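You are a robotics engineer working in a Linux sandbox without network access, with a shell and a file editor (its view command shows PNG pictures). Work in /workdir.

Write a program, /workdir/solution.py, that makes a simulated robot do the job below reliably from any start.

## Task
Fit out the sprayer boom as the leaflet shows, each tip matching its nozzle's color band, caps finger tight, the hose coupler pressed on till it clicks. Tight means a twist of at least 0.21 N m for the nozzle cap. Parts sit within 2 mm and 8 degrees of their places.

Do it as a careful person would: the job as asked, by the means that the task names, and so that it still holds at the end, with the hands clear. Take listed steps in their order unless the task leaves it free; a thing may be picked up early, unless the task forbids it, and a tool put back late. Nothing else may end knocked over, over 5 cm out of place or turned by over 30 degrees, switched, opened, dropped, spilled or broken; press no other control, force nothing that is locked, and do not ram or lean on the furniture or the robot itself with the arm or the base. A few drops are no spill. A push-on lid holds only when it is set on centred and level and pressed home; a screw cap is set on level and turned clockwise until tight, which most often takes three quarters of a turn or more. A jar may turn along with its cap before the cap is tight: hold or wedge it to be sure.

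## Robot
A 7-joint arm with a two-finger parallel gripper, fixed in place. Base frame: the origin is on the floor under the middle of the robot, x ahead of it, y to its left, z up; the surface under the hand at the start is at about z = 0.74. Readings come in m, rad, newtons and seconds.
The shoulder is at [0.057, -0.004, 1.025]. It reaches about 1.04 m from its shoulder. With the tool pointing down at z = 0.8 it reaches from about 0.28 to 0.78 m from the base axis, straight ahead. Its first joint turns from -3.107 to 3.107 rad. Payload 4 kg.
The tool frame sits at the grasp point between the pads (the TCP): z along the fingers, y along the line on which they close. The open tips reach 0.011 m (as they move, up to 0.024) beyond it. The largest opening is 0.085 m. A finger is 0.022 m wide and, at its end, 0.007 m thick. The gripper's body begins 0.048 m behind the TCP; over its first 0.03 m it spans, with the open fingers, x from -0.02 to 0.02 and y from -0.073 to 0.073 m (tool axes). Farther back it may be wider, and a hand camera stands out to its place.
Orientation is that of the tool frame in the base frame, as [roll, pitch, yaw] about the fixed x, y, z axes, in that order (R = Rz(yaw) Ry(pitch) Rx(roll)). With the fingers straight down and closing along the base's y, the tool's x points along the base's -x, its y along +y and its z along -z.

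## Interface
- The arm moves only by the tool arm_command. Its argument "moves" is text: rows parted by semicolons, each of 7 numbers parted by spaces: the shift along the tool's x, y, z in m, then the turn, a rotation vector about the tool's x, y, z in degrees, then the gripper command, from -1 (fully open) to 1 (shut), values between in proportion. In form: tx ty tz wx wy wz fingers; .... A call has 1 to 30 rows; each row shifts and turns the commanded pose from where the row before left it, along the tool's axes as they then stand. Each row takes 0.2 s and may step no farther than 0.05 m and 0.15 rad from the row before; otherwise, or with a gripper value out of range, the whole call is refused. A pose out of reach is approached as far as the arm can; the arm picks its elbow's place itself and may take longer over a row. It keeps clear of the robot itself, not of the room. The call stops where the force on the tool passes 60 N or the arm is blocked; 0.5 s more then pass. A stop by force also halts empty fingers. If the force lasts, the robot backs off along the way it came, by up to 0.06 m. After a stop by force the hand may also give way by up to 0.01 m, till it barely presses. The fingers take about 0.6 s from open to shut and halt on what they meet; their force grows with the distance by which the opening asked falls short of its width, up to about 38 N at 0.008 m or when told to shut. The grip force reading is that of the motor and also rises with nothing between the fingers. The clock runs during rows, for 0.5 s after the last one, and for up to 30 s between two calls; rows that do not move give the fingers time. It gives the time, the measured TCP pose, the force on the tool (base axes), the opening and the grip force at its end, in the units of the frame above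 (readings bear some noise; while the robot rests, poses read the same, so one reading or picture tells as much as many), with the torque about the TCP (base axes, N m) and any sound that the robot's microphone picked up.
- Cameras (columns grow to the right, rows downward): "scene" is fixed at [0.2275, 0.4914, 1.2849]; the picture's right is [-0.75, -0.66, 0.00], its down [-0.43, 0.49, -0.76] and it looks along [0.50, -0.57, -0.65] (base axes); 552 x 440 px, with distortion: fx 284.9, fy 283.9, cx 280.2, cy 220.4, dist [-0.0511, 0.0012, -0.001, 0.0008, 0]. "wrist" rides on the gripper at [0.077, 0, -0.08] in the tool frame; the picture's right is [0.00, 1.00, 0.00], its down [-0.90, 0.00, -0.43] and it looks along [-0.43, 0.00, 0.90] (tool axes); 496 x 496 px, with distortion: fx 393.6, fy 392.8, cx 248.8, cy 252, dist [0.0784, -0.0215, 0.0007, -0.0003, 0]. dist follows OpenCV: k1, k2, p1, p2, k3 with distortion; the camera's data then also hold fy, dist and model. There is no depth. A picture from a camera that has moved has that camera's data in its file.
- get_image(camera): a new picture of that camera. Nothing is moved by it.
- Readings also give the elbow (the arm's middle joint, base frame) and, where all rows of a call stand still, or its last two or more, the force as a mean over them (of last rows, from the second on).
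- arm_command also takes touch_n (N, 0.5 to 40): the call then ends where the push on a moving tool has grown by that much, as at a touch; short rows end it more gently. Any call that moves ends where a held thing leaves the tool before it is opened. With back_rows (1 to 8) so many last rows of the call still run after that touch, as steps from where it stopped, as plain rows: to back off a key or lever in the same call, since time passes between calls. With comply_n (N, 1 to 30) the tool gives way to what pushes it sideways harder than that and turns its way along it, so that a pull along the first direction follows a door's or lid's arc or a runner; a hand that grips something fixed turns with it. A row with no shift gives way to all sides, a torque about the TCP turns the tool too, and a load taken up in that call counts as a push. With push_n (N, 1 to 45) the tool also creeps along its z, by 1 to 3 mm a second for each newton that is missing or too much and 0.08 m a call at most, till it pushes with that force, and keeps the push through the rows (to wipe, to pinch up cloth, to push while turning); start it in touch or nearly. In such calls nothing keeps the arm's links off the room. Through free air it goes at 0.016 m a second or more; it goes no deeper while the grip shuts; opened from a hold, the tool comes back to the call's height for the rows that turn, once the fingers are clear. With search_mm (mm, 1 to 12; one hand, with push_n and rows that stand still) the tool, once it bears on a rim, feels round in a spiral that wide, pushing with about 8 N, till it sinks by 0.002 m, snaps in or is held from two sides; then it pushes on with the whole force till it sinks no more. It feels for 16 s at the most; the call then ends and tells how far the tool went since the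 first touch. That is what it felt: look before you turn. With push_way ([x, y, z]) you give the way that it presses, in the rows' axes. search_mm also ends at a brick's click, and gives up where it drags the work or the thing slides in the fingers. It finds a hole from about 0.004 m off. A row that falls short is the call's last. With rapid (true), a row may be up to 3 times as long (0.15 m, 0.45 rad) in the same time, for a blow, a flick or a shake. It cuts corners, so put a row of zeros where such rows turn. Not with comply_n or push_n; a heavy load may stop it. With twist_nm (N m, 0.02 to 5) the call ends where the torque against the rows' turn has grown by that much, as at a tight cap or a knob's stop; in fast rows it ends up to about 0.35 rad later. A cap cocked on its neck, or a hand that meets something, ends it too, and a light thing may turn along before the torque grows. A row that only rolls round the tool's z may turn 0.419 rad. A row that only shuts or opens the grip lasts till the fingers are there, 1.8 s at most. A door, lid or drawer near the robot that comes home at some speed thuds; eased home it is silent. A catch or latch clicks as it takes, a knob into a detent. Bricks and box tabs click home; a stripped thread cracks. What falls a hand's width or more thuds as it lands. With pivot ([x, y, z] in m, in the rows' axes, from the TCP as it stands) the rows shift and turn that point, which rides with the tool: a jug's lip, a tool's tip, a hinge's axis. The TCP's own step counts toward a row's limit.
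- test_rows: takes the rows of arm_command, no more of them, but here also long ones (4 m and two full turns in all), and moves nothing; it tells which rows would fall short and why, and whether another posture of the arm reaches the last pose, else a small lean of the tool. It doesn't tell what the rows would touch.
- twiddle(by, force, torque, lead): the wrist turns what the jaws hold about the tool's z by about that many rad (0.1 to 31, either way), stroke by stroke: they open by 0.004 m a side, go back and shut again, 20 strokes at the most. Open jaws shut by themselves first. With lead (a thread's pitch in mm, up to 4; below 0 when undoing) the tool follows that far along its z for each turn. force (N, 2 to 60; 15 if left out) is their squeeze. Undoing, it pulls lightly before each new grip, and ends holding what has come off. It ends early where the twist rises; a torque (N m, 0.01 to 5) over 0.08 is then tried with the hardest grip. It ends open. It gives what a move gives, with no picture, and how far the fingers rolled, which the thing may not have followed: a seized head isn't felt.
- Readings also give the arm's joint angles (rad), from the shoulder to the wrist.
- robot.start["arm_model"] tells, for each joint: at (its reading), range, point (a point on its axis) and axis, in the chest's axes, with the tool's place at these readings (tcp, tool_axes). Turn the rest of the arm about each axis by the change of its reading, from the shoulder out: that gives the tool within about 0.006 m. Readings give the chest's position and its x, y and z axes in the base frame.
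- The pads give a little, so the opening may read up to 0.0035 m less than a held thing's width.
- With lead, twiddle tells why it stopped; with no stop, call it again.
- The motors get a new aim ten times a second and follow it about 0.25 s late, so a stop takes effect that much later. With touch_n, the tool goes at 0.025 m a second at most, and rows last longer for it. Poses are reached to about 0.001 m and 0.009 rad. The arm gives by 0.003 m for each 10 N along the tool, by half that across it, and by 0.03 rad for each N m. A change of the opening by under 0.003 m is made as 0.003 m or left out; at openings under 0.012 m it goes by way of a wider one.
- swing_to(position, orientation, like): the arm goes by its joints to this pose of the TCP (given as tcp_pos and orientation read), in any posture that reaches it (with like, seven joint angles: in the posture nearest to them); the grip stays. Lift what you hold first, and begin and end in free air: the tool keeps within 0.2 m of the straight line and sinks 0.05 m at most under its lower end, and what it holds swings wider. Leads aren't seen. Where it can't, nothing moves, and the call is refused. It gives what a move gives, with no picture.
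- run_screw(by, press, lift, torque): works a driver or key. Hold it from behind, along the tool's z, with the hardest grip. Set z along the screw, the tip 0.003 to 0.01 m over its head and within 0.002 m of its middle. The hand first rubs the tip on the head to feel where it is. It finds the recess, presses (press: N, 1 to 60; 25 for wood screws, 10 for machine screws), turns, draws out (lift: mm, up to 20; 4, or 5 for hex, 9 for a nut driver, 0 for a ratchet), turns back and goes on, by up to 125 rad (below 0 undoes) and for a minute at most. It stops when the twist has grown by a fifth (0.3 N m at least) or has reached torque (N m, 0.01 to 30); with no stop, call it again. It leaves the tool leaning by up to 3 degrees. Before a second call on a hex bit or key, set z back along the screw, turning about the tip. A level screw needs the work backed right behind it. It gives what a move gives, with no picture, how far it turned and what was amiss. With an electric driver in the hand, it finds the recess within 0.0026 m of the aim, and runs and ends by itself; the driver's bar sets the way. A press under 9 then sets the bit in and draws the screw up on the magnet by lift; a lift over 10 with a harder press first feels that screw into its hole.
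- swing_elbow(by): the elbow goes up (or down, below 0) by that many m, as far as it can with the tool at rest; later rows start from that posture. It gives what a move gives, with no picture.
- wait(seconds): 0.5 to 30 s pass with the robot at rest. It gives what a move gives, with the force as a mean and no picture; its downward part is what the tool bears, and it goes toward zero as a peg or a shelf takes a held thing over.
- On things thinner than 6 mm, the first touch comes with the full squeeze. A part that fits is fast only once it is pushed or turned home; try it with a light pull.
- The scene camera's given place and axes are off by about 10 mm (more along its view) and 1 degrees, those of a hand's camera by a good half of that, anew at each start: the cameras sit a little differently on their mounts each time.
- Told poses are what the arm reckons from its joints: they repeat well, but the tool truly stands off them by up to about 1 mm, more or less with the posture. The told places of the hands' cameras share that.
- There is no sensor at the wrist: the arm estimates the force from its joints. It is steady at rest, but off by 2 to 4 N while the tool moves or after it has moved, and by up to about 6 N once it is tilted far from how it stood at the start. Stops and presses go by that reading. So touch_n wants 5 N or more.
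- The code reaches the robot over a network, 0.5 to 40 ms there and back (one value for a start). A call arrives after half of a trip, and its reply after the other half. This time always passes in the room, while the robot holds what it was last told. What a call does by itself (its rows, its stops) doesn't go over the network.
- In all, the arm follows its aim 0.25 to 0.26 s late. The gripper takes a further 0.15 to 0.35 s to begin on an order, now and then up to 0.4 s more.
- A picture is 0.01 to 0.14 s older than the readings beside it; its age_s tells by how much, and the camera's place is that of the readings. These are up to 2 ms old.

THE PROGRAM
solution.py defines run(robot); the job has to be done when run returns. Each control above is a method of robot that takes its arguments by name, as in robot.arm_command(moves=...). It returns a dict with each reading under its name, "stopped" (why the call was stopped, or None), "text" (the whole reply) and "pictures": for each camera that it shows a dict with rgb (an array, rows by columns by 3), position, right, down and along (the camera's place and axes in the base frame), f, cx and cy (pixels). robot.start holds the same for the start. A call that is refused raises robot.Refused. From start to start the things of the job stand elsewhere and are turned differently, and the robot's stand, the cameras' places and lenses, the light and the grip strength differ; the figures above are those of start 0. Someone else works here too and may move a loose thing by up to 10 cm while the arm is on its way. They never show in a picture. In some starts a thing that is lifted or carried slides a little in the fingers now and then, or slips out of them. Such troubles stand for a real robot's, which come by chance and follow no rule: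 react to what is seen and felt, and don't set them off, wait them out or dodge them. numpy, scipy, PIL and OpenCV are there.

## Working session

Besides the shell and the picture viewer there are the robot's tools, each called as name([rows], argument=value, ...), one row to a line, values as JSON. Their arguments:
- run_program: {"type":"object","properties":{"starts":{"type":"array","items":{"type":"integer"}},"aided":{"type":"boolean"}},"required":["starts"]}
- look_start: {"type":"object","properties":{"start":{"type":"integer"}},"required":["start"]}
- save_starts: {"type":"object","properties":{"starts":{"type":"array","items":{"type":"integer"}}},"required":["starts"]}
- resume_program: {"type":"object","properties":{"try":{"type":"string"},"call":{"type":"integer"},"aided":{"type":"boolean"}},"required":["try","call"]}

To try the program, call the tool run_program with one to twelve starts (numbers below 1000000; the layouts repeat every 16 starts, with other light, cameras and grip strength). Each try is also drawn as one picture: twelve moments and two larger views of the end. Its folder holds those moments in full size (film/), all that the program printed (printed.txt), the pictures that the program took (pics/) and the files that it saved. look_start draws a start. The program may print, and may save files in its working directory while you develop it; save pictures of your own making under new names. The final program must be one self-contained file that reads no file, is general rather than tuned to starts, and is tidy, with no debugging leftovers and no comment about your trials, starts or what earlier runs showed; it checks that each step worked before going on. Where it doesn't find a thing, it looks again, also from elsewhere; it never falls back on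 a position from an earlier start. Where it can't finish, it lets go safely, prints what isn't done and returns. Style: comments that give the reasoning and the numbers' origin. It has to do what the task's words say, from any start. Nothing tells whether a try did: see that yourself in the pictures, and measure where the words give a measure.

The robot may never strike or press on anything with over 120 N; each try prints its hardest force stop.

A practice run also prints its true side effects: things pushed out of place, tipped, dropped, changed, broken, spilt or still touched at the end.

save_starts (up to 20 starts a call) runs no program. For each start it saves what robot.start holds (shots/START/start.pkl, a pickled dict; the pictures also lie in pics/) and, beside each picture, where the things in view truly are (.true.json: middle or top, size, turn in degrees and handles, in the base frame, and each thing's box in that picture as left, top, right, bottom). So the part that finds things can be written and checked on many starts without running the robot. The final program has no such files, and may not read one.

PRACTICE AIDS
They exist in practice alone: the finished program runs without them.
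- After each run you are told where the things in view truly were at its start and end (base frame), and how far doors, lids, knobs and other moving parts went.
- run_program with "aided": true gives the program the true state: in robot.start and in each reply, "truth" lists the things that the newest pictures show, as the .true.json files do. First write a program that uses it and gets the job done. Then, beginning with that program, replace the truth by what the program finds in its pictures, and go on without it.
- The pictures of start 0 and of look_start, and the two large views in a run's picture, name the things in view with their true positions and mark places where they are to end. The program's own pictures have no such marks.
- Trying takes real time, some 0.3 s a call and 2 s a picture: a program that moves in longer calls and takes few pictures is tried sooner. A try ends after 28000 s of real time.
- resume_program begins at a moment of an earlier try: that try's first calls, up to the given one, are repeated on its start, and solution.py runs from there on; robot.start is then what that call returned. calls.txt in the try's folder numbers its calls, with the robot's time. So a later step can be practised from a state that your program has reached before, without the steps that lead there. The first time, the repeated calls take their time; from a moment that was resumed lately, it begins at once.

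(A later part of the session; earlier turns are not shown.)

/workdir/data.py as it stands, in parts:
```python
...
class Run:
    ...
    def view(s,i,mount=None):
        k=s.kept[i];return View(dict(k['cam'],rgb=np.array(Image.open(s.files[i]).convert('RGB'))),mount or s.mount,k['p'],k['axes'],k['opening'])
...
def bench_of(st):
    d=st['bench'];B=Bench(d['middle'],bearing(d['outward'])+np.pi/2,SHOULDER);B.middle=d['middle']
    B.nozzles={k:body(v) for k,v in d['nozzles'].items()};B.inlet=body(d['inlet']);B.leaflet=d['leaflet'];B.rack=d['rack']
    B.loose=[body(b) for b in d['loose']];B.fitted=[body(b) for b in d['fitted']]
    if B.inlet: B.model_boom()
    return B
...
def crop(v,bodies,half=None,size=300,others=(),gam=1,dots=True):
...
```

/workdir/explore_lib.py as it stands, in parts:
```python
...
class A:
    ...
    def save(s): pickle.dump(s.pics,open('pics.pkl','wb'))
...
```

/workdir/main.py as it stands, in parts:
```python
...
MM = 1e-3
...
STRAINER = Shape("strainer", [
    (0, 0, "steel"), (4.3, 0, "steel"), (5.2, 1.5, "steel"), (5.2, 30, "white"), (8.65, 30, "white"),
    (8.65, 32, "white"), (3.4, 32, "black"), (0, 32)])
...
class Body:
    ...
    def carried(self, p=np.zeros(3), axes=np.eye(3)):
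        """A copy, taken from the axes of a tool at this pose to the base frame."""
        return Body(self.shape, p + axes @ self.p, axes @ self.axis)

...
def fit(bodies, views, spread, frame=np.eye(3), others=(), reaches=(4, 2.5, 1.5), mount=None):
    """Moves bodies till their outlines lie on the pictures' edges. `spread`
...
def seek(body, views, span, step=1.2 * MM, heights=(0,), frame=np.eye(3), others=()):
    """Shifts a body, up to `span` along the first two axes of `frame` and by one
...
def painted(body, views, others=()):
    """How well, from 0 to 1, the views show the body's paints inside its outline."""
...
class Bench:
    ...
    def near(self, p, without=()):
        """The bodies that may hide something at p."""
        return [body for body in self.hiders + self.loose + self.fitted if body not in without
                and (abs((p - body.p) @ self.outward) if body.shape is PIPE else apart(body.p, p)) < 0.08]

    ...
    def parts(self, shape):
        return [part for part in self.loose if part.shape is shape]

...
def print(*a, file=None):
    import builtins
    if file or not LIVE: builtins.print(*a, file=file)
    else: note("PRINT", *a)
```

run_program(starts=[667,659,657,671,664,669,670,658,660,661,662,663], aided=true)

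```text
start 667: the program ran to its end; ended at 485 s after 238 calls; force stops 0; side effects: none; picture: runs/057_start667/film.png
truly, at the start (base frame, m): nozzle strainer middle [0.659, 0.45, 0.756], turned -179.0 degrees; sealing washer middle [0.631, 0.367, 0.769], turned -87.0 degrees; red spray tip middle [0.689, 0.294, 0.748], turned 14.0 degrees; nozzle strainer middle [0.5, 0.398, 0.756], turned -43.0 degrees; sealing washer middle [0.633, 0.327, 0.769], turned -87.0 degrees; yellow spray tip middle [0.554, -0.004, 0.748], turned 151.0 degrees; nozzle strainer middle [0.654, 0.139, 0.756], turned -46.0 degrees; sealing washer middle [0.635, 0.287, 0.769], turned -87.0 degrees; blue spray tip middle [0.535, 0.062, 0.748], turned 131.0 degrees; nozzle cap middle [0.671, -0.053, 0.748], turned -167.0 degrees; nozzle cap middle [0.527, 0.307, 0.748], turned 45.0 degrees; nozzle cap middle [0.511, 0.127, 0.748], turned 122.0 degrees; hose coupler middle [0.637, 0.196, 0.755], turned -95.0 degrees; nozzle rack middle [0.63, 0.387, 0.756], turned -87.0 degrees
truly, at the end (base frame, m): nozzle strainer middle [0.74, 0.2, 0.806], turned 164.0 degrees; sealing washer middle [0.74, 0.2, 0.824], turned -119.0 degrees; red spray tip middle [0.689, 0.294, 0.748], turned 14.0 degrees; yellow spray tip middle [0.554, -0.004, 0.748], turned 151.0 degrees; blue spray tip middle [0.535, 0.062, 0.748], turned 131.0 degrees; nozzle cap middle [0.671, -0.053, 0.748], turned -167.0 degrees; nozzle cap middle [0.527, 0.307, 0.748], turned 45.0 degrees; nozzle cap middle [0.511, 0.127, 0.748], turned 122.0 degrees; hose coupler middle [0.637, 0.196, 0.755], turned -95.0 degrees; leaflet middle [0.958, 0.203, 0.873], turned -107.0 degrees; nozzle rack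 middle [0.63, 0.387, 0.756], turned -87.0 degrees

start 659: the program ran to its end; ended at 571 s after 289 calls; force stops 0; side effects: none; picture: runs/057_start659/film.png
truly, at the start (base frame, m): nozzle strainer middle [0.719, 0.443, 0.756], turned 19.0 degrees; sealing washer middle [0.646, 0.339, 0.769], turned -96.0 degrees; red spray tip middle [0.634, 0.133, 0.748], turned -163.0 degrees; nozzle strainer middle [0.626, 0.2, 0.756], turned 107.0 degrees; sealing washer middle [0.642, 0.299, 0.769], turned -96.0 degrees; yellow spray tip middle [0.517, 0.254, 0.748], turned 151.0 degrees; nozzle strainer middle [0.543, 0.419, 0.756], turned 114.0 degrees; sealing washer middle [0.638, 0.259, 0.769], turned -96.0 degrees; blue spray tip middle [0.537, 0.012, 0.748], turned -98.0 degrees; nozzle cap middle [0.581, 0.066, 0.748], turned 178.0 degrees; nozzle cap middle [0.554, -0.097, 0.748], turned -163.0 degrees; nozzle cap middle [0.579, 0.13, 0.748], turned -128.0 degrees; hose coupler middle [0.65, -0.162, 0.755], turned 173.0 degrees; nozzle rack middle [0.648, 0.358, 0.756], turned -96.0 degrees
truly, at the end (base frame, m): nozzle strainer middle [0.74, 0.15, 0.806], turned 0.0 degrees; sealing washer middle [0.741, 0.151, 0.824], turned -123.0 degrees; red spray tip middle [0.634, 0.133, 0.748], turned -163.0 degrees; yellow spray tip middle [0.517, 0.254, 0.748], turned 151.0 degrees; blue spray tip middle [0.537, 0.012, 0.748], turned -98.0 degrees; nozzle cap middle [0.581, 0.066, 0.748], turned 178.0 degrees; nozzle cap middle [0.554, -0.097, 0.748], turned -163.0 degrees; nozzle cap middle [0.579, 0.13, 0.748], turned -128.0 degrees; hose coupler middle [0.65, -0.162, 0.755], turned 173.0 degrees; leaflet middle [0.964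, 0.158, 0.873], turned -82.0 degrees; nozzle rack middle [0.648, 0.358, 0.756], turned -96.0 degrees

start 657: the program ran to its end; ended at 743 s after 351 calls; force stops 0; side effects: none; picture: runs/057_start657/film.png
truly, at the start (base frame, m): nozzle strainer middle [0.333, -0.627, 0.756], turned 90.0 degrees; sealing washer middle [0.402, -0.554, 0.769], turned 178.0 degrees; red spray tip middle [0.267, -0.527, 0.748], turned 99.0 degrees; nozzle strainer middle [0.224, -0.672, 0.764], turned -135.0 degrees; sealing washer middle [0.362, -0.552, 0.769], turned 178.0 degrees; yellow spray tip middle [0.206, -0.547, 0.748], turned 26.0 degrees; nozzle strainer middle [0.495, -0.494, 0.756], turned 14.0 degrees; sealing washer middle [0.322, -0.55, 0.769], turned 178.0 degrees; blue spray tip middle [0.007, -0.63, 0.748], turned -103.0 degrees; nozzle cap middle [0.4, -0.48, 0.748], turned 161.0 degrees; nozzle cap middle [0.01, -0.566, 0.748], turned -151.0 degrees; nozzle cap middle [0.148, -0.5, 0.748], turned -55.0 degrees; hose coupler middle [0.239, -0.611, 0.755], turned 27.0 degrees
truly, at the end (base frame, m): sealing washer middle [0.44, -0.69, 0.824], turned 15.0 degrees; red spray tip middle [0.267, -0.527, 0.748], turned 99.0 degrees; nozzle strainer middle [0.25, -0.69, 0.806], turned -127.0 degrees; yellow spray tip middle [0.206, -0.547, 0.748], turned 26.0 degrees; sealing washer middle [0.25, -0.69, 0.824], turned 150.0 degrees; blue spray tip middle [0.007, -0.63, 0.748], turned -103.0 degrees; nozzle cap middle [0.4, -0.48, 0.748], turned 161.0 degrees; nozzle cap middle [0.01, -0.566, 0.748], turned -151.0 degrees; nozzle cap middle [0.148, -0.5, 0.748], turned -55.0 degrees; hose coupler middle [0.239, -0.611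, 0.755], turned 27.0 degrees; leaflet middle [0.333, -0.897, 0.873], turned 177.0 degrees; nozzle rack middle [0.422, -0.554, 0.756], turned 178.0 degrees

start 671: the program ran to its end; ended at 861 s after 267 calls; force stops 0; side effects: none; picture: runs/057_start671/film.png
truly, at the start (base frame, m): nozzle strainer middle [0.604, -0.024, 0.756], turned 31.0 degrees; red spray tip middle [0.49, -0.098, 0.748], turned 53.0 degrees; nozzle strainer middle [0.452, 0.367, 0.756], turned 53.0 degrees; sealing washer middle [0.552, 0.285, 0.769], turned -93.0 degrees; yellow spray tip middle [0.566, 0.069, 0.748], turned -85.0 degrees; nozzle strainer middle [0.561, 0.183, 0.756], turned 69.0 degrees; sealing washer middle [0.549, 0.245, 0.769], turned -93.0 degrees; blue spray tip middle [0.604, 0.029, 0.748], turned -42.0 degrees; nozzle cap middle [0.598, 0.12, 0.748], turned -66.0 degrees; nozzle cap middle [0.468, 0.258, 0.748], turned -16.0 degrees; nozzle cap middle [0.489, 0.047, 0.748], turned -125.0 degrees; hose coupler middle [0.621, -0.148, 0.755], turned -23.0 degrees; nozzle rack middle [0.555, 0.345, 0.756], turned -93.0 degrees
truly, at the end (base frame, m): nozzle strainer middle [0.69, 0.34, 0.806], turned 28.0 degrees; red spray tip middle [0.49, -0.098, 0.748], turned 53.0 degrees; nozzle strainer middle [0.452, 0.367, 0.756], turned 53.0 degrees; sealing washer middle [0.691, 0.493, 0.742], turned -106.0 degrees; yellow spray tip middle [0.566, 0.069, 0.748], turned -85.0 degrees; nozzle strainer middle [0.561, 0.183, 0.756], turned 69.0 degrees; blue spray tip middle [0.604, 0.029, 0.748], turned -42.0 degrees; nozzle cap middle [0.598, 0.12, 0.748], turned -66.0 degrees; nozzle cap middle [0.468, 0.258, 0.748], turned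 -16.0 degrees; nozzle cap middle [0.489, 0.047, 0.748], turned -125.0 degrees; hose coupler middle [0.621, -0.148, 0.755], turned -23.0 degrees; nozzle rack middle [0.555, 0.345, 0.756], turned -93.0 degrees; leaflet middle [0.887, 0.148, 0.873], turned -90.0 degrees

start 664: the program ran to its end; ended at 627 s after 315 calls; force stops 0; side effects: none; picture: runs/057_start664/film.png
truly, at the start (base frame, m): nozzle strainer middle [0.598, 0.331, 0.756], turned 125.0 degrees; sealing washer middle [0.52, 0.4, 0.769], turned -90.0 degrees; red spray tip middle [0.435, -0.009, 0.748], turned -44.0 degrees; nozzle strainer middle [0.434, 0.406, 0.756], turned -22.0 degrees; sealing washer middle [0.52, 0.36, 0.769], turned -90.0 degrees; yellow spray tip middle [0.461, 0.207, 0.748], turned 108.0 degrees; nozzle strainer middle [0.61, 0.252, 0.764], turned -30.0 degrees; sealing washer middle [0.52, 0.32, 0.769], turned -90.0 degrees; blue spray tip middle [0.578, 0.451, 0.748], turned 173.0 degrees; nozzle cap middle [0.547, -0.002, 0.748], turned -1.0 degrees; nozzle cap middle [0.457, 0.278, 0.748], turned -133.0 degrees; nozzle cap middle [0.502, -0.08, 0.748], turned -128.0 degrees; hose coupler middle [0.544, 0.104, 0.755], turned -131.0 degrees; nozzle rack middle [0.52, 0.42, 0.756], turned -90.0 degrees; leaflet middle [0.863, 0.255, 0.873], turned -83.0 degrees
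truly, at the end (base frame, m): red spray tip middle [0.435, -0.009, 0.748], turned -44.0 degrees; yellow spray tip middle [0.461, 0.207, 0.748], turned 108.0 degrees; nozzle strainer middle [0.641, 0.25, 0.806], turned -7.0 degrees; sealing washer middle [0.641, 0.25, 0.824], turned -112.0 degrees; nozzle cap middle [0.547, -0.002, 0.748], turned -1.0 degrees; nozzle cap middle [0.457, 0.278, 0.748], turned -133.0 degrees; nozzle cap middle [0.502, -0.08, 0.748], turned -128.0 degrees; hose coupler middle [0.544, 0.104, 0.755], turned -131.0 degrees; leaflet middle [0.863, 0.255, 0.873], turned -83.0 degrees; nozzle rack middle [0.52, 0.42, 0.756], turned -90.0 degrees

start 669: the program ran to its end; ended at 876 s after 369 calls; force stops 0; side effects: none; picture: runs/057_start669/film.png
truly, at the start (base frame, m): nozzle strainer middle [0.446, 0.415, 0.756], turned 168.0 degrees; sealing washer middle [0.57, 0.25, 0.769], turned -90.0 degrees; red spray tip middle [0.576, 0.116, 0.748], turned -145.0 degrees; nozzle strainer middle [0.768, 0.157, 0.756], turned -27.0 degrees; sealing washer middle [0.57, 0.21, 0.769], turned -90.0 degrees; yellow spray tip middle [0.465, 0.191, 0.748], turned -83.0 degrees; nozzle strainer middle [0.666, 0.42, 0.756], turned -131.0 degrees; sealing washer middle [0.57, 0.17, 0.769], turned -90.0 degrees; blue spray tip middle [0.594, 0.024, 0.748], turned 32.0 degrees; nozzle cap middle [0.634, 0.214, 0.748], turned -163.0 degrees; nozzle cap middle [0.605, -0.031, 0.748], turned -164.0 degrees; nozzle cap middle [0.533, -0.035, 0.748], turned -172.0 degrees; hose coupler middle [0.624, -0.173, 0.755], turned -94.0 degrees; nozzle rack middle [0.57, 0.27, 0.756], turned -90.0 degrees
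truly, at the end (base frame, m): nozzle strainer middle [0.69, 0.1, 0.806], turned 123.0 degrees; red spray tip middle [0.576, 0.116, 0.748], turned -145.0 degrees; yellow spray tip middle [0.465, 0.191, 0.748], turned -83.0 degrees; sealing washer middle [0.69, 0.1, 0.824], turned -126.0 degrees; blue spray tip middle [0.594, 0.024, 0.748], turned 32.0 degrees; nozzle cap middle [0.634, 0.214, 0.748], turned -163.0 degrees; nozzle cap middle [0.605, -0.031, 0.748], turned -164.0 degrees; nozzle cap middle [0.533, -0.035, 0.748], turned -172.0 degrees; hose coupler middle [0.624, -0.173, 0.755], turned -94.0 degrees; leaflet middle [0.91, 0.113, 0.873], turned -89.0 degrees; nozzle rack middle [0.57, 0.27, 0.756], turned -90.0 degrees

start 670: the program ran to its end; ended at 589 s after 290 calls; force stops 0; side effects: none; picture: runs/057_start670/film.png
truly, at the start (base frame, m): nozzle strainer middle [0.457, 0.31, 0.756], turned -115.0 degrees; sealing washer middle [0.571, 0.247, 0.769], turned -85.0 degrees; nozzle strainer middle [0.635, 0.237, 0.756], turned -36.0 degrees; sealing washer middle [0.574, 0.207, 0.769], turned -85.0 degrees; yellow spray tip middle [0.466, 0.252, 0.748], turned 69.0 degrees; nozzle strainer middle [0.62, -0.049, 0.756], turned -172.0 degrees; sealing washer middle [0.578, 0.167, 0.769], turned -85.0 degrees; blue spray tip middle [0.572, 0.034, 0.748], turned -27.0 degrees; nozzle cap middle [0.477, -0.112, 0.748], turned 103.0 degrees; nozzle cap middle [0.506, 0.021, 0.748], turned 1.0 degrees; nozzle cap middle [0.542, -0.048, 0.748], turned 103.0 degrees; hose coupler middle [0.477, -0.048, 0.755], turned 9.0 degrees; nozzle rack middle [0.569, 0.267, 0.756], turned -85.0 degrees
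truly, at the end (base frame, m): sealing washer middle [0.691, 0.29, 0.824], turned -110.0 degrees; yellow spray tip middle [0.466, 0.252, 0.748], turned 69.0 degrees; nozzle strainer middle [0.69, 0.1, 0.806], turned 35.0 degrees; sealing washer middle [0.69, 0.1, 0.824], turned -126.0 degrees; blue spray tip middle [0.572, 0.034, 0.748], turned -27.0 degrees; nozzle cap middle [0.477, -0.112, 0.748], turned 103.0 degrees; nozzle cap middle [0.506, 0.021, 0.748], turned 1.0 degrees; nozzle cap middle [0.542, -0.048, 0.748], turned 103.0 degrees; hose coupler middle [0.477, -0.048, 0.755], turned 9.0 degrees; leaflet middle [0.907, 0.154, 0.873], turned -90.0 degrees; nozzle rack middle [0.569, 0.267, 0.756], turned -85.0 degrees

start 658: the program ran to its end; ended at 495 s after 276 calls; force stops 0; side effects: none; picture: runs/057_start658/film.png
truly, at the start (base frame, m): nozzle strainer middle [0.478, 0.259, 0.756], turned -36.0 degrees; sealing washer middle [0.612, 0.322, 0.769], turned -108.0 degrees; red spray tip middle [0.52, -0.082, 0.748], turned -172.0 degrees; nozzle strainer middle [0.557, 0.162, 0.756], turned -33.0 degrees; sealing washer middle [0.599, 0.284, 0.769], turned -108.0 degrees; yellow spray tip middle [0.61, -0.038, 0.748], turned -82.0 degrees; nozzle strainer middle [0.493, 0.329, 0.756], turned -11.0 degrees; sealing washer middle [0.587, 0.246, 0.769], turned -108.0 degrees; blue spray tip middle [0.553, -0.134, 0.748], turned -134.0 degrees; nozzle cap middle [0.488, -0.181, 0.748], turned -136.0 degrees; nozzle cap middle [0.484, 0.114, 0.748], turned 13.0 degrees; nozzle cap middle [0.693, -0.208, 0.748], turned 24.0 degrees; hose coupler middle [0.641, 0.108, 0.755], turned 66.0 degrees; nozzle rack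 middle [0.618, 0.341, 0.756], turned -108.0 degrees
truly, at the end (base frame, m): red spray tip middle [0.52, -0.082, 0.748], turned -172.0 degrees; yellow spray tip middle [0.61, -0.038, 0.748], turned -82.0 degrees; nozzle strainer middle [0.689, 0.1, 0.806], turned -32.0 degrees; sealing washer middle [0.69, 0.1, 0.824], turned -126.0 degrees; blue spray tip middle [0.553, -0.134, 0.748], turned -134.0 degrees; nozzle cap middle [0.488, -0.181, 0.748], turned -136.0 degrees; nozzle cap middle [0.484, 0.114, 0.748], turned 13.0 degrees; nozzle cap middle [0.693, -0.208, 0.748], turned 24.0 degrees; hose coupler middle [0.641, 0.108, 0.755], turned 66.0 degrees; leaflet middle [0.915, 0.054, 0.873], turned -92.0 degrees; nozzle rack middle [0.617, 0.341, 0.756], turned -108.0 degrees

start 660: the program ran to its end; ended at 805 s after 324 calls; force stops 0; side effects: none; picture: runs/057_start660/film.png
truly, at the start (base frame, m): nozzle strainer middle [0.554, 0.267, 0.756], turned -104.0 degrees; sealing washer middle [0.642, 0.169, 0.769], turned -82.0 degrees; red spray tip middle [0.558, -0.131, 0.748], turned 177.0 degrees; nozzle strainer middle [0.536, 0.229, 0.756], turned 52.0 degrees; sealing washer middle [0.648, 0.129, 0.769], turned -82.0 degrees; yellow spray tip middle [0.552, 0.0, 0.748], turned -42.0 degrees; nozzle strainer middle [0.71, 0.013, 0.764], turned 9.0 degrees; sealing washer middle [0.654, 0.09, 0.769], turned -82.0 degrees; blue spray tip middle [0.501, -0.28, 0.748], turned 148.0 degrees; nozzle cap middle [0.567, -0.255, 0.748], turned 9.0 degrees; nozzle cap middle [0.601, -0.055, 0.748], turned 6.0 degrees; nozzle cap middle [0.661, -0.047, 0.748], turned 116.0 degrees; hose coupler middle [0.581, -0.195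, 0.755], turned 155.0 degrees
truly, at the end (base frame, m): nozzle strainer middle [0.55, 0.348, 0.747], turned -161.0 degrees; red spray tip middle [0.558, -0.131, 0.748], turned 177.0 degrees; yellow spray tip middle [0.552, 0.0, 0.748], turned -42.0 degrees; blue spray tip middle [0.501, -0.28, 0.748], turned 148.0 degrees; nozzle cap middle [0.567, -0.255, 0.748], turned 9.0 degrees; nozzle cap middle [0.601, -0.055, 0.748], turned 6.0 degrees; nozzle cap middle [0.661, -0.047, 0.748], turned 116.0 degrees; hose coupler middle [0.581, -0.195, 0.755], turned 155.0 degrees; nozzle rack middle [0.639, 0.188, 0.756], turned -82.0 degrees

start 661: the program ran to its end; ended at 418 s after 236 calls; force stops 0; side effects: none; picture: runs/057_start661/film.png
truly, at the start (base frame, m): nozzle strainer middle [0.627, 0.032, 0.756], turned -167.0 degrees; sealing washer middle [0.566, 0.215, 0.769], turned -92.0 degrees; nozzle strainer middle [0.481, 0.289, 0.756], turned 90.0 degrees; sealing washer middle [0.565, 0.175, 0.769], turned -92.0 degrees; yellow spray tip middle [0.625, 0.096, 0.748], turned 45.0 degrees; nozzle strainer middle [0.444, 0.196, 0.756], turned 19.0 degrees; sealing washer middle [0.563, 0.135, 0.769], turned -92.0 degrees; blue spray tip middle [0.455, 0.124, 0.748], turned -82.0 degrees; nozzle cap middle [0.47, -0.093, 0.748], turned -145.0 degrees; nozzle cap middle [0.636, 0.182, 0.748], turned 141.0 degrees; nozzle cap middle [0.602, -0.201, 0.748], turned 79.0 degrees; hose coupler middle [0.552, 0.007, 0.755], turned -136.0 degrees; nozzle rack middle [0.567, 0.235, 0.756], turned -92.0 degrees
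truly, at the end (base frame, m): yellow spray tip middle [0.625, 0.096, 0.748], turned 45.0 degrees; nozzle strainer middle [0.69, 0.051, 0.806], turned 0.0 degrees; sealing washer middle [0.69, 0.05, 0.824], turned -131.0 degrees; blue spray tip middle [0.455, 0.124, 0.748], turned -82.0 degrees; nozzle cap middle [0.47, -0.093, 0.748], turned -145.0 degrees; nozzle cap middle [0.636, 0.182, 0.748], turned 141.0 degrees; nozzle cap middle [0.602, -0.201, 0.748], turned 79.0 degrees; hose coupler middle [0.552, 0.007, 0.755], turned -136.0 degrees; leaflet middle [0.926, 0.062, 0.873], turned -79.0 degrees; nozzle rack middle [0.567, 0.235, 0.756], turned -92.0 degrees

start 662: the program ran to its end; ended at 684 s after 346 calls; force stops 0; side effects: none; picture: runs/057_start662/film.png
truly, at the start (base frame, m): nozzle strainer middle [0.555, 0.542, 0.756], turned -102.0 degrees; sealing washer middle [0.522, 0.341, 0.769], turned -82.0 degrees; red spray tip middle [0.501, 0.111, 0.748], turned -137.0 degrees; nozzle strainer middle [0.404, 0.277, 0.756], turned 123.0 degrees; sealing washer middle [0.527, 0.301, 0.769], turned -82.0 degrees; yellow spray tip middle [0.398, 0.073, 0.748], turned 98.0 degrees; nozzle strainer middle [0.448, 0.257, 0.756], turned 102.0 degrees; sealing washer middle [0.533, 0.261, 0.769], turned -82.0 degrees; blue spray tip middle [0.447, 0.079, 0.748], turned 65.0 degrees; nozzle cap middle [0.594, -0.116, 0.748], turned -117.0 degrees; nozzle cap middle [0.416, -0.007, 0.748], turned 25.0 degrees; nozzle cap middle [0.463, 0.175, 0.748], turned -114.0 degrees; hose coupler middle [0.491, -0.086, 0.755], turned 43.0 degrees
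truly, at the end (base frame, m): nozzle strainer middle [0.64, 0.2, 0.806], turned -148.0 degrees; sealing washer middle [0.64, 0.39, 0.824], turned -101.0 degrees; red spray tip middle [0.501, 0.111, 0.748], turned -137.0 degrees; yellow spray tip middle [0.398, 0.073, 0.748], turned 98.0 degrees; sealing washer middle [0.64, 0.2, 0.824], turned -107.0 degrees; blue spray tip middle [0.447, 0.079, 0.748], turned 65.0 degrees; nozzle cap middle [0.594, -0.116, 0.748], turned -117.0 degrees; nozzle cap middle [0.416, -0.007, 0.748], turned 25.0 degrees; nozzle cap middle [0.464, 0.172, 0.748], turned -119.0 degrees; hose coupler middle [0.491, -0.086, 0.755], turned 43.0 degrees; leaflet middle [0.845, 0.126, 0.873], turned -105.0 degrees; nozzle rack middle [0.52, 0.36, 0.756], turned -82.0 degrees

start 663: the program ran to its end; ended at 425 s after 225 calls; force stops 0; side effects: none; picture: runs/057_start663/film.png
truly, at the start (base frame, m): nozzle strainer middle [0.6, 0.328, 0.756], turned -162.0 degrees; sealing washer middle [0.511, 0.223, 0.769], turned -72.0 degrees; nozzle strainer middle [0.716, 0.445, 0.756], turned -129.0 degrees; sealing washer middle [0.523, 0.185, 0.769], turned -72.0 degrees; yellow spray tip middle [0.51, -0.03, 0.748], turned 10.0 degrees; nozzle strainer middle [0.599, 0.431, 0.756], turned 176.0 degrees; sealing washer middle [0.536, 0.147, 0.769], turned -72.0 degrees; blue spray tip middle [0.506, 0.011, 0.748], turned -99.0 degrees; nozzle cap middle [0.607, 0.093, 0.748], turned 122.0 degrees; nozzle cap middle [0.551, 0.016, 0.748], turned -10.0 degrees; nozzle cap middle [0.594, -0.073, 0.748], turned 75.0 degrees; hose coupler middle [0.49, -0.084, 0.755], turned 98.0 degrees; nozzle rack middle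 [0.505, 0.242, 0.756], turned -72.0 degrees
truly, at the end (base frame, m): sealing washer middle [0.69, 0.341, 0.824], turned -107.0 degrees; nozzle strainer middle [0.69, 0.15, 0.806], turned -150.0 degrees; yellow spray tip middle [0.51, -0.03, 0.748], turned 10.0 degrees; sealing washer middle [0.69, 0.15, 0.824], turned -122.0 degrees; blue spray tip middle [0.506, 0.011, 0.748], turned -99.0 degrees; nozzle cap middle [0.607, 0.093, 0.748], turned 122.0 degrees; nozzle cap middle [0.551, 0.016, 0.748], turned -10.0 degrees; nozzle cap middle [0.594, -0.073, 0.748], turned 75.0 degrees; hose coupler middle [0.49, -0.084, 0.755], turned 98.0 degrees; leaflet middle [0.875, 0.23, 0.873], turned -94.0 degrees; nozzle rack middle [0.505, 0.242, 0.756], turned -72.0 degrees
```

```bash
cd /workdir && cat > nz.sh <<'EOF'
for d in runs/$1*; do echo -n "${d##*start}: "; grep -E "^NOZ|^TROUBLE|^PRINT (Giv|The)" $d/log.txt | sed -E 's/^NOZ tilt([0-9]+|None) .* \[(-?[0-9]+|None), [^]]*\] (\(\[.*\], ([0-9]+)\)|None) ([0-9.]+|None).*/(\1 k\2 t\4 \5)/; s/ 0.806//; s/^TROUBLE (the )?/!/; s/a move ended early.*left the tool.*/left/; s/PRINT The boom.*/DONE/' | cut -c1-70 | tr '\n' ' '; echo; done
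EOF
bash nz.sh 057
```

```text
657: !left (None kNone t None) !washer did not come up (12 k-2 t0) (0 k0 t0) (0 k0 t0) DONE 
658: (0 k0 t0) (0 k1 t0) !washer has slid in the fingers (0 k0 t0) DONE 
659: (11 k0 t0) !left (None kNone t) !left (None kNone t) (0 k5 t0) (0 k-1 t0) DONE 
660: !strainer is not where it was seen !washer did not go onto its seat (0 k0 t0) !strainer is not where it was seen !strainer is not where it was seen !strainer is not where it was seen !strainer is not where it was seen !strainer is not where it was seen !strainer is not where it was seen !strainer is not where it was seen !strainer is not where it was seen !strainer is not where it was seen !strainer is not where it was seen PRINT Giving up, since the strainer is not where it was seen. Not done 
661: (0 k1 t0) (0 k1 t0) (0 k-1 t0) DONE 
662: (0 k0 t0) !left (None kNone t) !left (None kNone t) (180 k6 t180) (0 k8 t0) DONE 
663: (0 k0 t0) (0 k1 t0) (1 k0 t0) DONE 
664: (0 kNone t) !nudged !washer is not on its seat (168 k1 t180) (0 k0 t0) (0 k-1 t0) DONE 
667: (12 k0 t0) !left (None kNone t) (0 k-6 t0) (0 k-1 t0) DONE 
669: (0 k3 t0) !strainer lies where it cannot be taken !strainer lies where it cannot be taken !strainer lies where it cannot be taken !strainer lies where it cannot be taken (1 k1 t0) (1 k0 t0) DONE 
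670: !strainer is not between the pads (1 k2 t0) (0 k0 t0) (0 k0 t0) DONE 
671: !left (None kNone t) !nudged !washer is not on its seat !washer lies where it cannot be taken !washer lies where it cannot be taken !washer lies where it cannot be taken !washer lies where it cannot be taken !washer lies where it cannot be taken !washer lies where it cannot be taken !washer lies where it cannot be taken !washer lies where it cannot be taken PRINT Giving up, since the washer lies where it cannot be taken. Not d 
```

```bash
cd /workdir && for s in 657 659 662 667 671; do echo == $s; grep -B5 -A3 -E "^TROUBLE a move" runs/057_start$s/log.txt | grep -vE "relocate|settle" | sed -E 's/the commanded pose is now the measured one//g; s/stopped in row ([0-9]+): the held thing left the tool;  +stopped.*one[^[]*/LEFT \1/' | cut -c1-190; done; echo; grep -B8 -A6 "^NOZ.*None, " runs/057_start664/log.txt | head -16 | cut -c1-150
```

```text
== 657
the washer on the red nozzle cost 3.066 pitch -11 off -0.009 [ 0.0503 -0.49    0.7399] 0.326 0.436 lift 1.307 slope 78
  opening 12.500 19.500 [-0.4505  0.0968  0.1894]
  STOP stopped in row 8: the held thing left the tool;   stopped in row 8: the held thing left the tool;  [ 0.1438 -0.5408  0.9064] [-1.7  0.3  1. ] [-1.161, 0.557, 0.4, 1.644, -0.326, 0.764
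TROUBLE a move ended early (stopped in row 8: the held thing left the tool; )
NOZ tiltNone zNone o7.2 [None, None] None None 27
PRINT Trying again, since a move ended early (stopped in row 8: the held thing left the tool; ).
find washer [ 0.3047 -0.5464  0.7799] 0.786 [ 0.933  -0.0166  0.3595]
== 659
the washer on the blue nozzle cost 1.467 pitch 0 off 0.005 [0.5399 0.3499 0.7394] 0.233 0.989 lift 0.800 slope 90
  opening 12.400 21.200 [-0.1609 -0.2194  0.5779]
  STOP stopped in row 4: the held thing left the tool;   stopped in row 4: the held thing left the tool;  [0.5362 0.3471 0.9009] [-1.5  0.1 -2.2] [0.778, 0.785, 0.309, 1.173, -0.229, 1.213, 
TROUBLE a move ended early (stopped in row 4: the held thing left the tool; )
NOZ tiltNone zNone o7.2 [None, 0] None 0.806 39
PRINT Trying again, since a move ended early (stopped in row 4: the held thing left the tool; ).
find washer [0.5512 0.3519 0.7454] 0.958 [0. 0. 1.]
--
the washer on the blue nozzle cost 1.467 pitch 0 off 0.005 [0.5501 0.3518 0.7394] 0.233 0.989 lift 0.800 slope 90
  opening 12.800 21.200 [-0.517  -0.0287  0.5925]
  STOP stopped in row 10: the held thing left the tool;   heard: thud stopped in row 10: the held thing left the tool;  [0.6316 0.1731 0.9023] [-0.3  1.2 -1.6] [0.461, 0.812, 0.365, 1.127, -
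TROUBLE a move ended early (stopped in row 10: the held thing left the tool; )
NOZ tiltNone zNone o7.2 [None, 0] None 0.806 48
PRINT Trying again, since a move ended early (stopped in row 10: the held thing left the tool; ).
find washer [0.6408 0.2126 0.7454] 0.943 [0. 0. 1.]
== 662
the washer on the blue nozzle cost 0.544 pitch 0 off 0.000 [0.44   0.2608 0.739 ] 0.233 0.310 lift 0.800 slope 90
  opening 12.300 21.000 [-0.0423  0.1092  0.635 ]
  STOP stopped in row 5: the held thing left the tool;   heard: thud stopped in row 5: the held thing left the tool;  [0.445  0.2533 0.9019] [-0.4 -0.8 -1.1] [0.771, 0.51, 0.284, 1.691, -0.1
TROUBLE a move ended early (stopped in row 5: the held thing left the tool; )
NOZ tiltNone zNone o6.8 [None, 0] None 0.806 39
PRINT Trying again, since a move ended early (stopped in row 5: the held thing left the tool; ).
find washer [0.4681 0.1983 0.745 ] 0.932 [ 0.6972 -0.7168  0.0077]
--
the washer on the blue nozzle cost 0.544 pitch 0 off 0.000 [0.4403 0.3413 0.739 ] 0.233 0.310 lift 0.800 slope 90
  opening 12.800 20.500 [0.1625 0.1338 0.835 ]
  STOP stopped in row 9: the held thing left the tool;   heard: thud stopped in row 9: the held thing left the tool;  [0.5153 0.2157 0.9022] [ 0.  -1.4 -0.2] [0.452, 0.592, 0.021, 1.524, -0.
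TROUBLE a move ended early (stopped in row 9: the held thing left the tool; )
NOZ tiltNone zNone o7.3 [None, 0] None 0.806 62
PRINT Trying again, since a move ended early (stopped in row 9: the held thing left the tool; ).
find washer [0.4875 0.2269 0.745 ] 0.971 [0. 0. 1.]
== 667
the washer on the blue nozzle cost 1.462 pitch 0 off 0.000 [0.5396 0.2207 0.7397] 0.233 1.228 lift 0.800 slope 90
  opening 12.900 21.300 [-0.2343  0.3006  0.1525]
  STOP stopped in row 5: the held thing left the tool;   heard: thud stopped in row 5: the held thing left the tool;  [0.5472 0.2129 0.903 ] [-1.2  1.6  0. ] [0.625, 0.66, 0.374, 1.424, -0.2
TROUBLE a move ended early (stopped in row 5: the held thing left the tool; )
NOZ tiltNone zNone o7.0 [None, 0] None 0.806 39
PRINT Trying again, since a move ended early (stopped in row 5: the held thing left the tool; ).
find washer [0.582  0.2029 0.7457] 0.988 [0. 0. 1.]
== 671
the washer on the red nozzle cost 3.170 pitch -10 off -0.009 [0.4901 0.1502 0.7413] 0.319 0.613 lift 1.057 slope 90
  opening 12.500 24.500 [ 0.2684  0.4412 -0.6713]
  STOP stopped in row 14: the held thing left the tool;   heard: thud stopped in row 14: the held thing left the tool;  [0.6943 0.3426 0.9057] [ 0.65  0.84 -1.03] [0.579, 1.014, 0.29, 0.686,
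TROUBLE a move ended early (stopped in row 14: the held thing left the tool; )
NOZ tiltNone zNone o6.4 [None, 0] None 0.806 27
PRINT Trying again, since a move ended early (stopped in row 14: the held thing left the tool; ).
  sits 28 1 0.000 [0. 0. 0.]

the washer on the red nozzle cost 3.762 pitch -10 off -0.009 [0.44   0.1103 0.7398] 0.319 1.205 lift 1.057 slope 90
  relocate 25 washer 0.982 [-0.9752  0.5117  0.    ]
   settle 3 [-0.1045  0.1845 -0.4744]
  opening 13.200 20.700 [-0.0264 -0.0744  0.3322]
  held 1.000 [-0.1033  0.002   0.    ]
  relocate 26 red nozzle 0.760 [-0.3996  0.2193  0.    ]
   settle 3 [-0.0877 -0.0511 -0.044 ]
  set True [0.0846 0.0506 0.2441] [-1.6 -0.2  2.7]
NOZ tilt0 z0.831 o12.9 [None, 6] None 0.806 28
  sits 29 1 0.000 [0. 0. 0.]
  sits 32 3 0.000 [0. 0. 0.]
   settle 3 [-0.4108  0.0686  0.0796]
   settle 1 [-0.2266 -0.2231 -0.0533]
TROUBLE nudged
  sits 35 3 0.000 [0. 0. 0.]
```

```bash
cd /workdir && grep -vE "settle" runs/057_start660/log.txt | cut -c1-160 | head -60
```

```text
leaflet 0.826
pads 0.964
leaflet 0.837
boom [0.     0.     0.6791 0.     0.6886 0.     0.6544 0.0613 0.    ]
leaflet 0.805
find red tip [ 0.561  -0.1296  0.7451] 0.966 [0. 0. 1.]
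find yellow tip [ 0.5519 -0.0006  0.7451] 0.993 [0. 0. 1.]
find blue tip [ 0.504  -0.2796  0.7451] 0.970 [0. 0. 1.]
find washer [0.6539 0.0894 0.7711] 0.947 [0. 0. 1.]
find washer [0.6419 0.1674 0.7711] 0.924 [0. 0. 1.]
find washer [0.6479 0.1284 0.7711] 0.919 [0. 0. 1.]
find cap [ 0.6    -0.0546  0.7451] 0.935 [0. 0. 1.]
find cap [ 0.567  -0.2526  0.7451] 0.972 [0. 0. 1.]
find cap [ 0.66   -0.0456  0.7451] 0.877 [0. 0. 1.]
find coupler [ 0.588  -0.1986  0.7541] 0.915 [-0.9052  0.4249 -0.0055]
find strainer [0.7109 0.0114 0.7791] 0.700 [0. 0. 1.]
find strainer [0.5548 0.2664 0.7711] 0.904 [0. 0. 1.]
find strainer [0.5309 0.2304 0.7631] 0.868 [0. 0. 1.]
find strainer [0.8578 0.2965 0.7631] 0.357 [0. 0. 1.]
find strainer [0.4859 0.2514 0.7791] 0.000 None
find strainer [ 0.486  -0.1626  0.7791] 0.000 None
find strainer [0.4649 0.2543 0.7541] 0.000 None
find strainer [ 0.459  -0.2587  0.7451] 0.000 None
find strainer [0.3808 0.4823 0.7711] 0.000 None
find strainer [ 0.459  -0.2797  0.7451] 0.000 None
find strainer [0.9448 0.2755 0.7451] 0.000 None
find strainer [ 0.465  -0.0547  0.7791] 0.248 [0. 0. 1.]
find strainer [0.7109 0.0114 0.7791] 0.700 [0. 0. 1.]
find strainer [0.3808 0.4823 0.7711] 0.000 None
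find strainer [0.3898 0.4763 0.7791] 0.000 None
find strainer [0.9297 0.5545 0.7711] 0.000 None
find strainer [0.4799 0.1314 0.7711] 0.000 None
find strainer [ 0.465  -0.0547  0.7541] 0.248 [0. 0. 1.]
find strainer [0.3598 0.4943 0.7541] 0.000 None
find strainer [0.4708 0.3893 0.7631] 0.000 None
find strainer [0.4708 0.4163 0.7631] 0.000 None
find strainer [0.4589 0.2513 0.7451] 0.000 None
find strainer [0.4799 0.0684 0.7711] 0.000 None
find strainer [0.4859 0.2514 0.7791] 0.000 None
the strainer on the red nozzle cost 0.987 pitch -10 off 0.000 [0.5534 0.267  0.7391] 0.000 0.320 lift 0.897 slope 90
  relocate 21 strainer 0.000 [-3.2656 -6.1246  0.    ]
TROUBLE the strainer is not where it was seen
PRINT Trying again, since the strainer is not where it was seen.
find strainer [0.5494 0.335  0.7451] 0.608 [ 0.0265 -0.9928  0.117 ]
find strainer [0.4324 0.371  0.7791] 0.000 None
find strainer [0.3934 0.32   0.7541] 0.000 None
find strainer [0.4564 0.182  0.7451] 0.000 None
find strainer [0.4354 0.386  0.7541] 0.000 None
find strainer [0.4594 0.305  0.7451] 0.000 None
find strainer [0.4714 0.302  0.7631] 0.000 None
find strainer [0.4144 0.122  0.7711] 0.000 None
find strainer [0.4264 0.125  0.7791] 0.000 None
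find strainer [0.4594 0.107  0.7451] 0.000 None
find strainer [0.4174 0.14   0.7791] 0.000 None
find strainer [0.3934 0.236  0.7541] 0.000 None
find strainer [0.5494 0.335  0.7451] 0.353 [ 0. -0. -1.]
find strainer [0.4294 0.371  0.7791] 0.000 None
find strainer [0.3934 0.32   0.7451] 0.000 None
find strainer [0.4144 0.374  0.7631] 0.000 None
find strainer [0.4024 0.377  0.7541] 0.000 None
```

```bash
cd /workdir && grep -vE "settle|0.000 None|PRINT" runs/057_start660/log.txt | cut -c1-130 | sed -n '24,75p'; sed -n '/def find(/,/def floor(/p' src/50_bench.py
```

```text
  relocate 21 strainer 0.000 [-3.2656 -6.1246  0.    ]
TROUBLE the strainer is not where it was seen
find strainer [0.5494 0.335  0.7451] 0.608 [ 0.0265 -0.9928  0.117 ]
find strainer [0.5494 0.335  0.7451] 0.353 [ 0. -0. -1.]
find strainer [0.5494 0.356  0.7451] 0.601 [ 0.0066 -0.9903  0.139 ]
find strainer [0.4564 0.149  0.7451] 0.274 [-0.0081 -0.9773  0.2118]
find strainer [0.5524 0.317  0.7711] 0.092 [-0.5598  0.8179  0.1328]
find strainer [0.5509 0.334  0.7451] 0.815 [ 0.0326 -0.9884  0.1483]
the strainer on the red nozzle cost 0.995 pitch -10 off 0.000 [0.5358 0.2294 0.7391] 0.009 0.320 lift 0.897 slope 90
  relocate 28 strainer 0.861 [-0.4961 -0.2847  0.    ]
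  opening 16.800 19.000 [ 0.0132 -0.3366 -0.266 ]
  held 0.857 [ 0.0768 -0.1347 -0.    ]
  relocate 29 red nozzle 0.573 [-0.0149 -0.0781  0.    ]
  set True [ 0.4838 -0.0192  0.7949] [ 0.8 -0.1  2.6]
  STOP stopped in row 2: the held thing left the tool; the commanded pose is now the measured one  stopped in row 2: the held thin
  sits 30 1 1.000 [-0.6073  0.0327  0.    ]
 detour -0.000 0.000 0.071 0.233 [0.5399 0.1104 0.7391] [0. 0. 1.]
  relocate 31 washer 0.839 [-0.0647  0.214   0.    ]
  opening 17.200 19.200 [-0.1851 -0.1337 -0.1687]
the washer on the red nozzle cost 3.380 pitch -10 off -0.009 [0.5399 0.1104 0.7391] 0.319 0.823 lift 1.057 slope 90
  relocate 32 washer 0.982 [0.3704 0.0346 0.    ]
  opening 12.400 24.100 [-0.4618  0.1251  0.6977]
  held 0.789 [ 0.2559  0.3012 -0.    ]
  relocate 33 red nozzle 0.695 [0.1003 0.0714 0.    ]
  STOP stopped in row 5: the held thing left the tool; the commanded pose is now the measured one  stopped in row 5: the held thin
  set False [ 0.417  -0.3338 -0.2418] [0.5 0.  2.2]
TROUBLE the washer did not go onto its seat
NOZ tilt0 z0.824 o6.8 [0, 0] ([0, 0, -3], 0) 0.806 35
  sits 36 1 0.921 [ 0.7285 -1.1215  0.    ]
the strainer on the blue nozzle cost 0.801 pitch -5 off 0.005 [0.7103 0.0127 0.7471] 0.083 0.140 lift 0.421 slope 90
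  relocate 37 strainer 0.811 [-0.3878 -0.014   0.    ]
  opening 17.200 19.100 [ 0.1517 -0.2819  0.5389]
  held 0.817 [-0.1812 -0.2092 -0.    ]
  relocate 38 blue nozzle 0.726 [-0.0839 -0.0693  0.    ]
  set True [-0.2912 -0.1505 -0.1861] [1.  0.1 1.3]
  sits 39 1 1.000 [ 0.3616 -0.0902  0.    ]
the strainer on the yellow nozzle cost 6.458 pitch 36 off -0.005 [0.5493 0.3636 0.744 ] 1.108 2.006 lift 5.500 slope 90
  relocate 40 strainer 0.217 [-0.7343  0.3936  0.    ]
TROUBLE the strainer is not where it was seen
find strainer [0.5518 0.3377 0.7541] 0.872 [ 0.0443 -0.9866  0.1572]
find strainer [0.5504 0.3338 0.7451] 0.799 [ 0.0395 -0.9887  0.1448]
the strainer on the yellow nozzle cost 6.587 pitch -52 off 0.000 [0.549  0.3637 0.744 ] 0.673 2.481 lift 7.174 slope 90
  relocate 47 strainer 0.171 [0.2611 0.7255 0.    ]
TROUBLE the strainer is not where it was seen
find strainer [0.5516 0.3558 0.7451] 0.500 [0.1872 0.9814 0.0437]
find strainer [0.5516 0.3348 0.7451] 0.837 [ 0.0466 -0.9874  0.1512]
find strainer [0.5505 0.3339 0.7451] 0.648 [-0.0171 -0.9931  0.116 ]
find strainer [0.5505 0.3549 0.7541] 0.522 [-0.0352  0.997   0.0689]
find strainer [0.5505 0.3369 0.7451] 0.475 [-0.0331  0.9968  0.0733]
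find strainer [0.5505 0.3549 0.7451] 0.760 [ 0.0224 -0.9919  0.125 ]
the strainer on the yellow nozzle cost 8.049 pitch 52 off 0.000 [0.5495 0.3638 0.744 ] 2.025 2.590 lift 7.174 slope 90
  relocate 54 strainer 0.287 [-2.9591  0.1577  0.    ]
    def find(self, shape, count, views, grid, slopes, most_spots=12):
        """Adds parts of a shape on the grid to the loose ones, and returns whether
        `count` are known then. Their axes may climb by any of `slopes` degrees."""
        axes = [direction(yaw, slope) for slope in np.array(slopes) * DEG if slope >= 0 or shape is not WASHER
                for yaw in np.linspace(0, 2 * np.pi, int(23 * np.cos(slope)) + 1, endpoint=False)]
        masks = [self.mask(view) for view in views]

        def wanted(p):
            return (len(self.parts(shape)) < count
                    and all(apart(part.middle, p) > part.shape.radius + 3 * MM for part in self.loose))

        doubtful = []
        for paint, radius, height in MARKS[shape]:
            spots = filter(wanted, sightings(paint, radius * MM, views, masks, grid))
            for spot in itertools.islice(spots, most_spots):
                quality, body = self.identify(shape, height * MM, spot, views, axes)
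                note("find", shape.name, spot, quality, body and body.axis)
                if quality > SURE_FIT:
                    self.loose.append(self.rested(body))
                elif quality > GOOD_FIT:
                    doubtful.append((quality, body))
        for _, body in sorted(doubtful, key=lambda entry: -entry[0]):
            if wanted(body.middle):
                self.loose.append(self.rested(body))
        if shape is WASHER and not self.rack:
            self.find_rack(views)
        return len(self.parts(shape)) >= count

    def rested(self, body):
        """The body without the small errors of its fit: at the slope and the
        height at which such a part rests, where it is near them."""
        axis = -body.axis if body.shape is WASHER and body.axis[2] < 0 else body.axis      # both faces are alike
        slope = np.pi / 2 - angle_between(UP, axis)
        for usual in np.array([90, -90, LYING_SLOPE[body.shape]]) * DEG:
            slope = usual if abs(slope - usual) < 11 * DEG else slope
        axis = direction(bearing(axis), slope)
        rested = Body(body.shape, body.middle - axis * body.shape.height / 2, axis)
        gap = min((floor - rested.bottom for floor in self.supports(body.shape, body.middle)), key=abs)
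        rested.p[2] += gap if abs(gap) < 3 * MM else 0
        return rested

    def parts(self, shape):
        return [part for part in self.loose if part.shape is shape]

    def fitted_on(self, seat):
        return [part for part in self.fitted if apart(part.p, seat.p) < 0.01]
```

```bash
cd /workdir && grep "relocate.*strainer" runs/057_start660/log.txt | cut -c1-70 | tail -10; cat > t35.py <<'EOF'
from data import *
import re
r=Run('057_start660');ims=[]
I=[int(m) for m in re.findall(r'relocate (\d+) strainer',open(r.dir+'/log.txt').read())][-10:]
for i in I[:8]:
    B=bench_of(r.kept[i]);b=B.parts(STRAINER)[0];v=r.view(i);o=B.near(b.p,[b])
    t=b.carried();seek(t,[v],6*MM,others=o);q=fit([t],[v],[2,2,0,0,0,5],others=o);print(i,round(q,2),round(painted(t,[v],o),2),(t.p-b.p)/MM)
    ims.append(crop(v,[t],size=250))
Image.fromarray(np.vstack([np.hstack(ims[:4]),np.hstack(ims[4:])])).save('v/c.png')
EOF
python t35.py; grep -n "def likeness" -B22 -A22 src/30_view.py
```

```text
  relocate 40 strainer 0.217 [-0.7343  0.3936  0.    ]
  relocate 47 strainer 0.171 [0.2611 0.7255 0.    ]
  relocate 54 strainer 0.287 [-2.9591  0.1577  0.    ]
  relocate 61 strainer 0.208 [-0.9799  1.019   0.    ]
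  relocate 68 strainer 0.275 [-1.3581  0.4213  0.    ]
  relocate 75 strainer 0.177 [-1.0428  1.1588  0.    ]
  relocate 82 strainer 0.166 [-2.9839  0.1262  0.    ]
  relocate 89 strainer 0.242 [-0.9721  0.6937  0.    ]
  relocate 96 strainer 0.256 [0.7037 0.4739 0.    ]
  relocate 103 strainer 0.111 [-0.3304  1.3879  0.    ]
40 0.78 0.28 [-0.73  0.39  0.  ]
47 0.82 0.21 [0.26 0.73 0.  ]
54 0.53 0.54 [-2.96  0.16  0.  ]
61 0.9 0.23 [-0.98  1.02  0.  ]
68 0.69 0.4 [-1.36  0.42  0.  ]
75 0.93 0.19 [-1.04  1.16  0.  ]
82 0.51 0.32 [-2.98  0.13  0.  ]
89 0.91 0.27 [-0.97  0.69  0.  ]
37-        k1, k2, p1, p2, k3 = self.dist
38-        # Beyond the picture's corners the lens polynomial would fold back.
39-        x, y = np.clip(x, -2, 2), np.clip(y, -2, 2)
40-        r2 = np.minimum(x * x + y * y, 2.5)
41-        gain = 1 + r2 * (k1 + r2 * (k2 + r2 * k3))
42-        bent = np.stack([x * gain + 2 * p1 * x * y + p2 * (r2 + 2 * x * x),
43-                         y * gain + 2 * p2 * x * y + p1 * (r2 + 2 * y * y)], axis=-1)
44-        return bent * self.focal + self.middle
45-
46-    def camera_rays(self, pixels):
47-        bent = ((pixels - self.middle) / self.focal).reshape(-1, 1, 2)
48-        xy = cv2.undistortPoints(bent, np.eye(3), self.dist)[:, 0]
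49-        return unit(np.c_[xy, np.ones(len(xy))])
50-
51-    def sample(self, pixels, image=None, how=cv2.INTER_LINEAR):
52-        image = self.rgb if image is None else image
53-        row = pixels.astype(np.float32).reshape(1, -1, 2)
54-        # OpenCV takes rows of at most 32767 points.
55-        values = [cv2.remap(image, row[:, k:k + 30000], None, how, borderMode=cv2.BORDER_REPLICATE)[0]
56-                  for k in range(0, row.shape[1], 30000)]
57-        return np.concatenate(values or [[]]).reshape(pixels.shape[:-1] + image.shape[2:])
58-
59:    def likeness(self, paint):
60-        """For each pixel, from 0 to 1, how much it looks like a paint. Ratios of
61-        channels hardly change in shadow; each ramp runs from beyond the value
62-        of the wood and the other paints to just short of the paint's own."""
63-        if paint not in self.likenesses:
64-            r, g, b = np.moveaxis(cv2.GaussianBlur(self.rgb, (0, 0), 0.7) * self.mount.gains + 0.01, -1, 0)
65-            grey = (r + g + b) / 3
66-            plain = ramp(np.minimum(np.minimum(r, g), b) / np.maximum(np.maximum(r, g), b), 0.7, 0.88)
67-            # Gloss adds white, which leaves the hue: 0 for red, 0.15 for the washers, 0.55 for wood.
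68-            hue = (g - b) / np.maximum(r - b, 0.01)
69-            reddish = ramp((g + 0.02) / r, 0.85, 0.7)
70-            self.likenesses[paint] = {
71-                "red": lambda: reddish * ramp(hue, 0.3, 0.1),
72-                "orange": lambda: reddish * ramp(hue, 0.45, 0.25) * ramp(g / r, 0.28, 0.37),
73-                "yellow": lambda: ramp(b / np.minimum(r, g), 0.65, 0.35),
74-                "brass": lambda: ramp(b / np.minimum(r, g), 0.7, 0.4),
75-                "blue": lambda: ramp(r / b, 1.0, 0.5) * ramp(g / b, 1.1, 0.9),
76-                "green": lambda: ramp(np.maximum(r, b) / g, 1.0, 0.7),
77-                "black": lambda: ramp(np.log(grey), np.log(0.6), np.log(0.04)) * 2,
78-                "white": lambda: plain * ramp(grey, 0.1, 0.6),
79-                "grey": lambda: plain * ramp(grey, 0.05, 0.15),
80-            }[paint]().astype(np.float32)
81-        return self.likenesses[paint]
```

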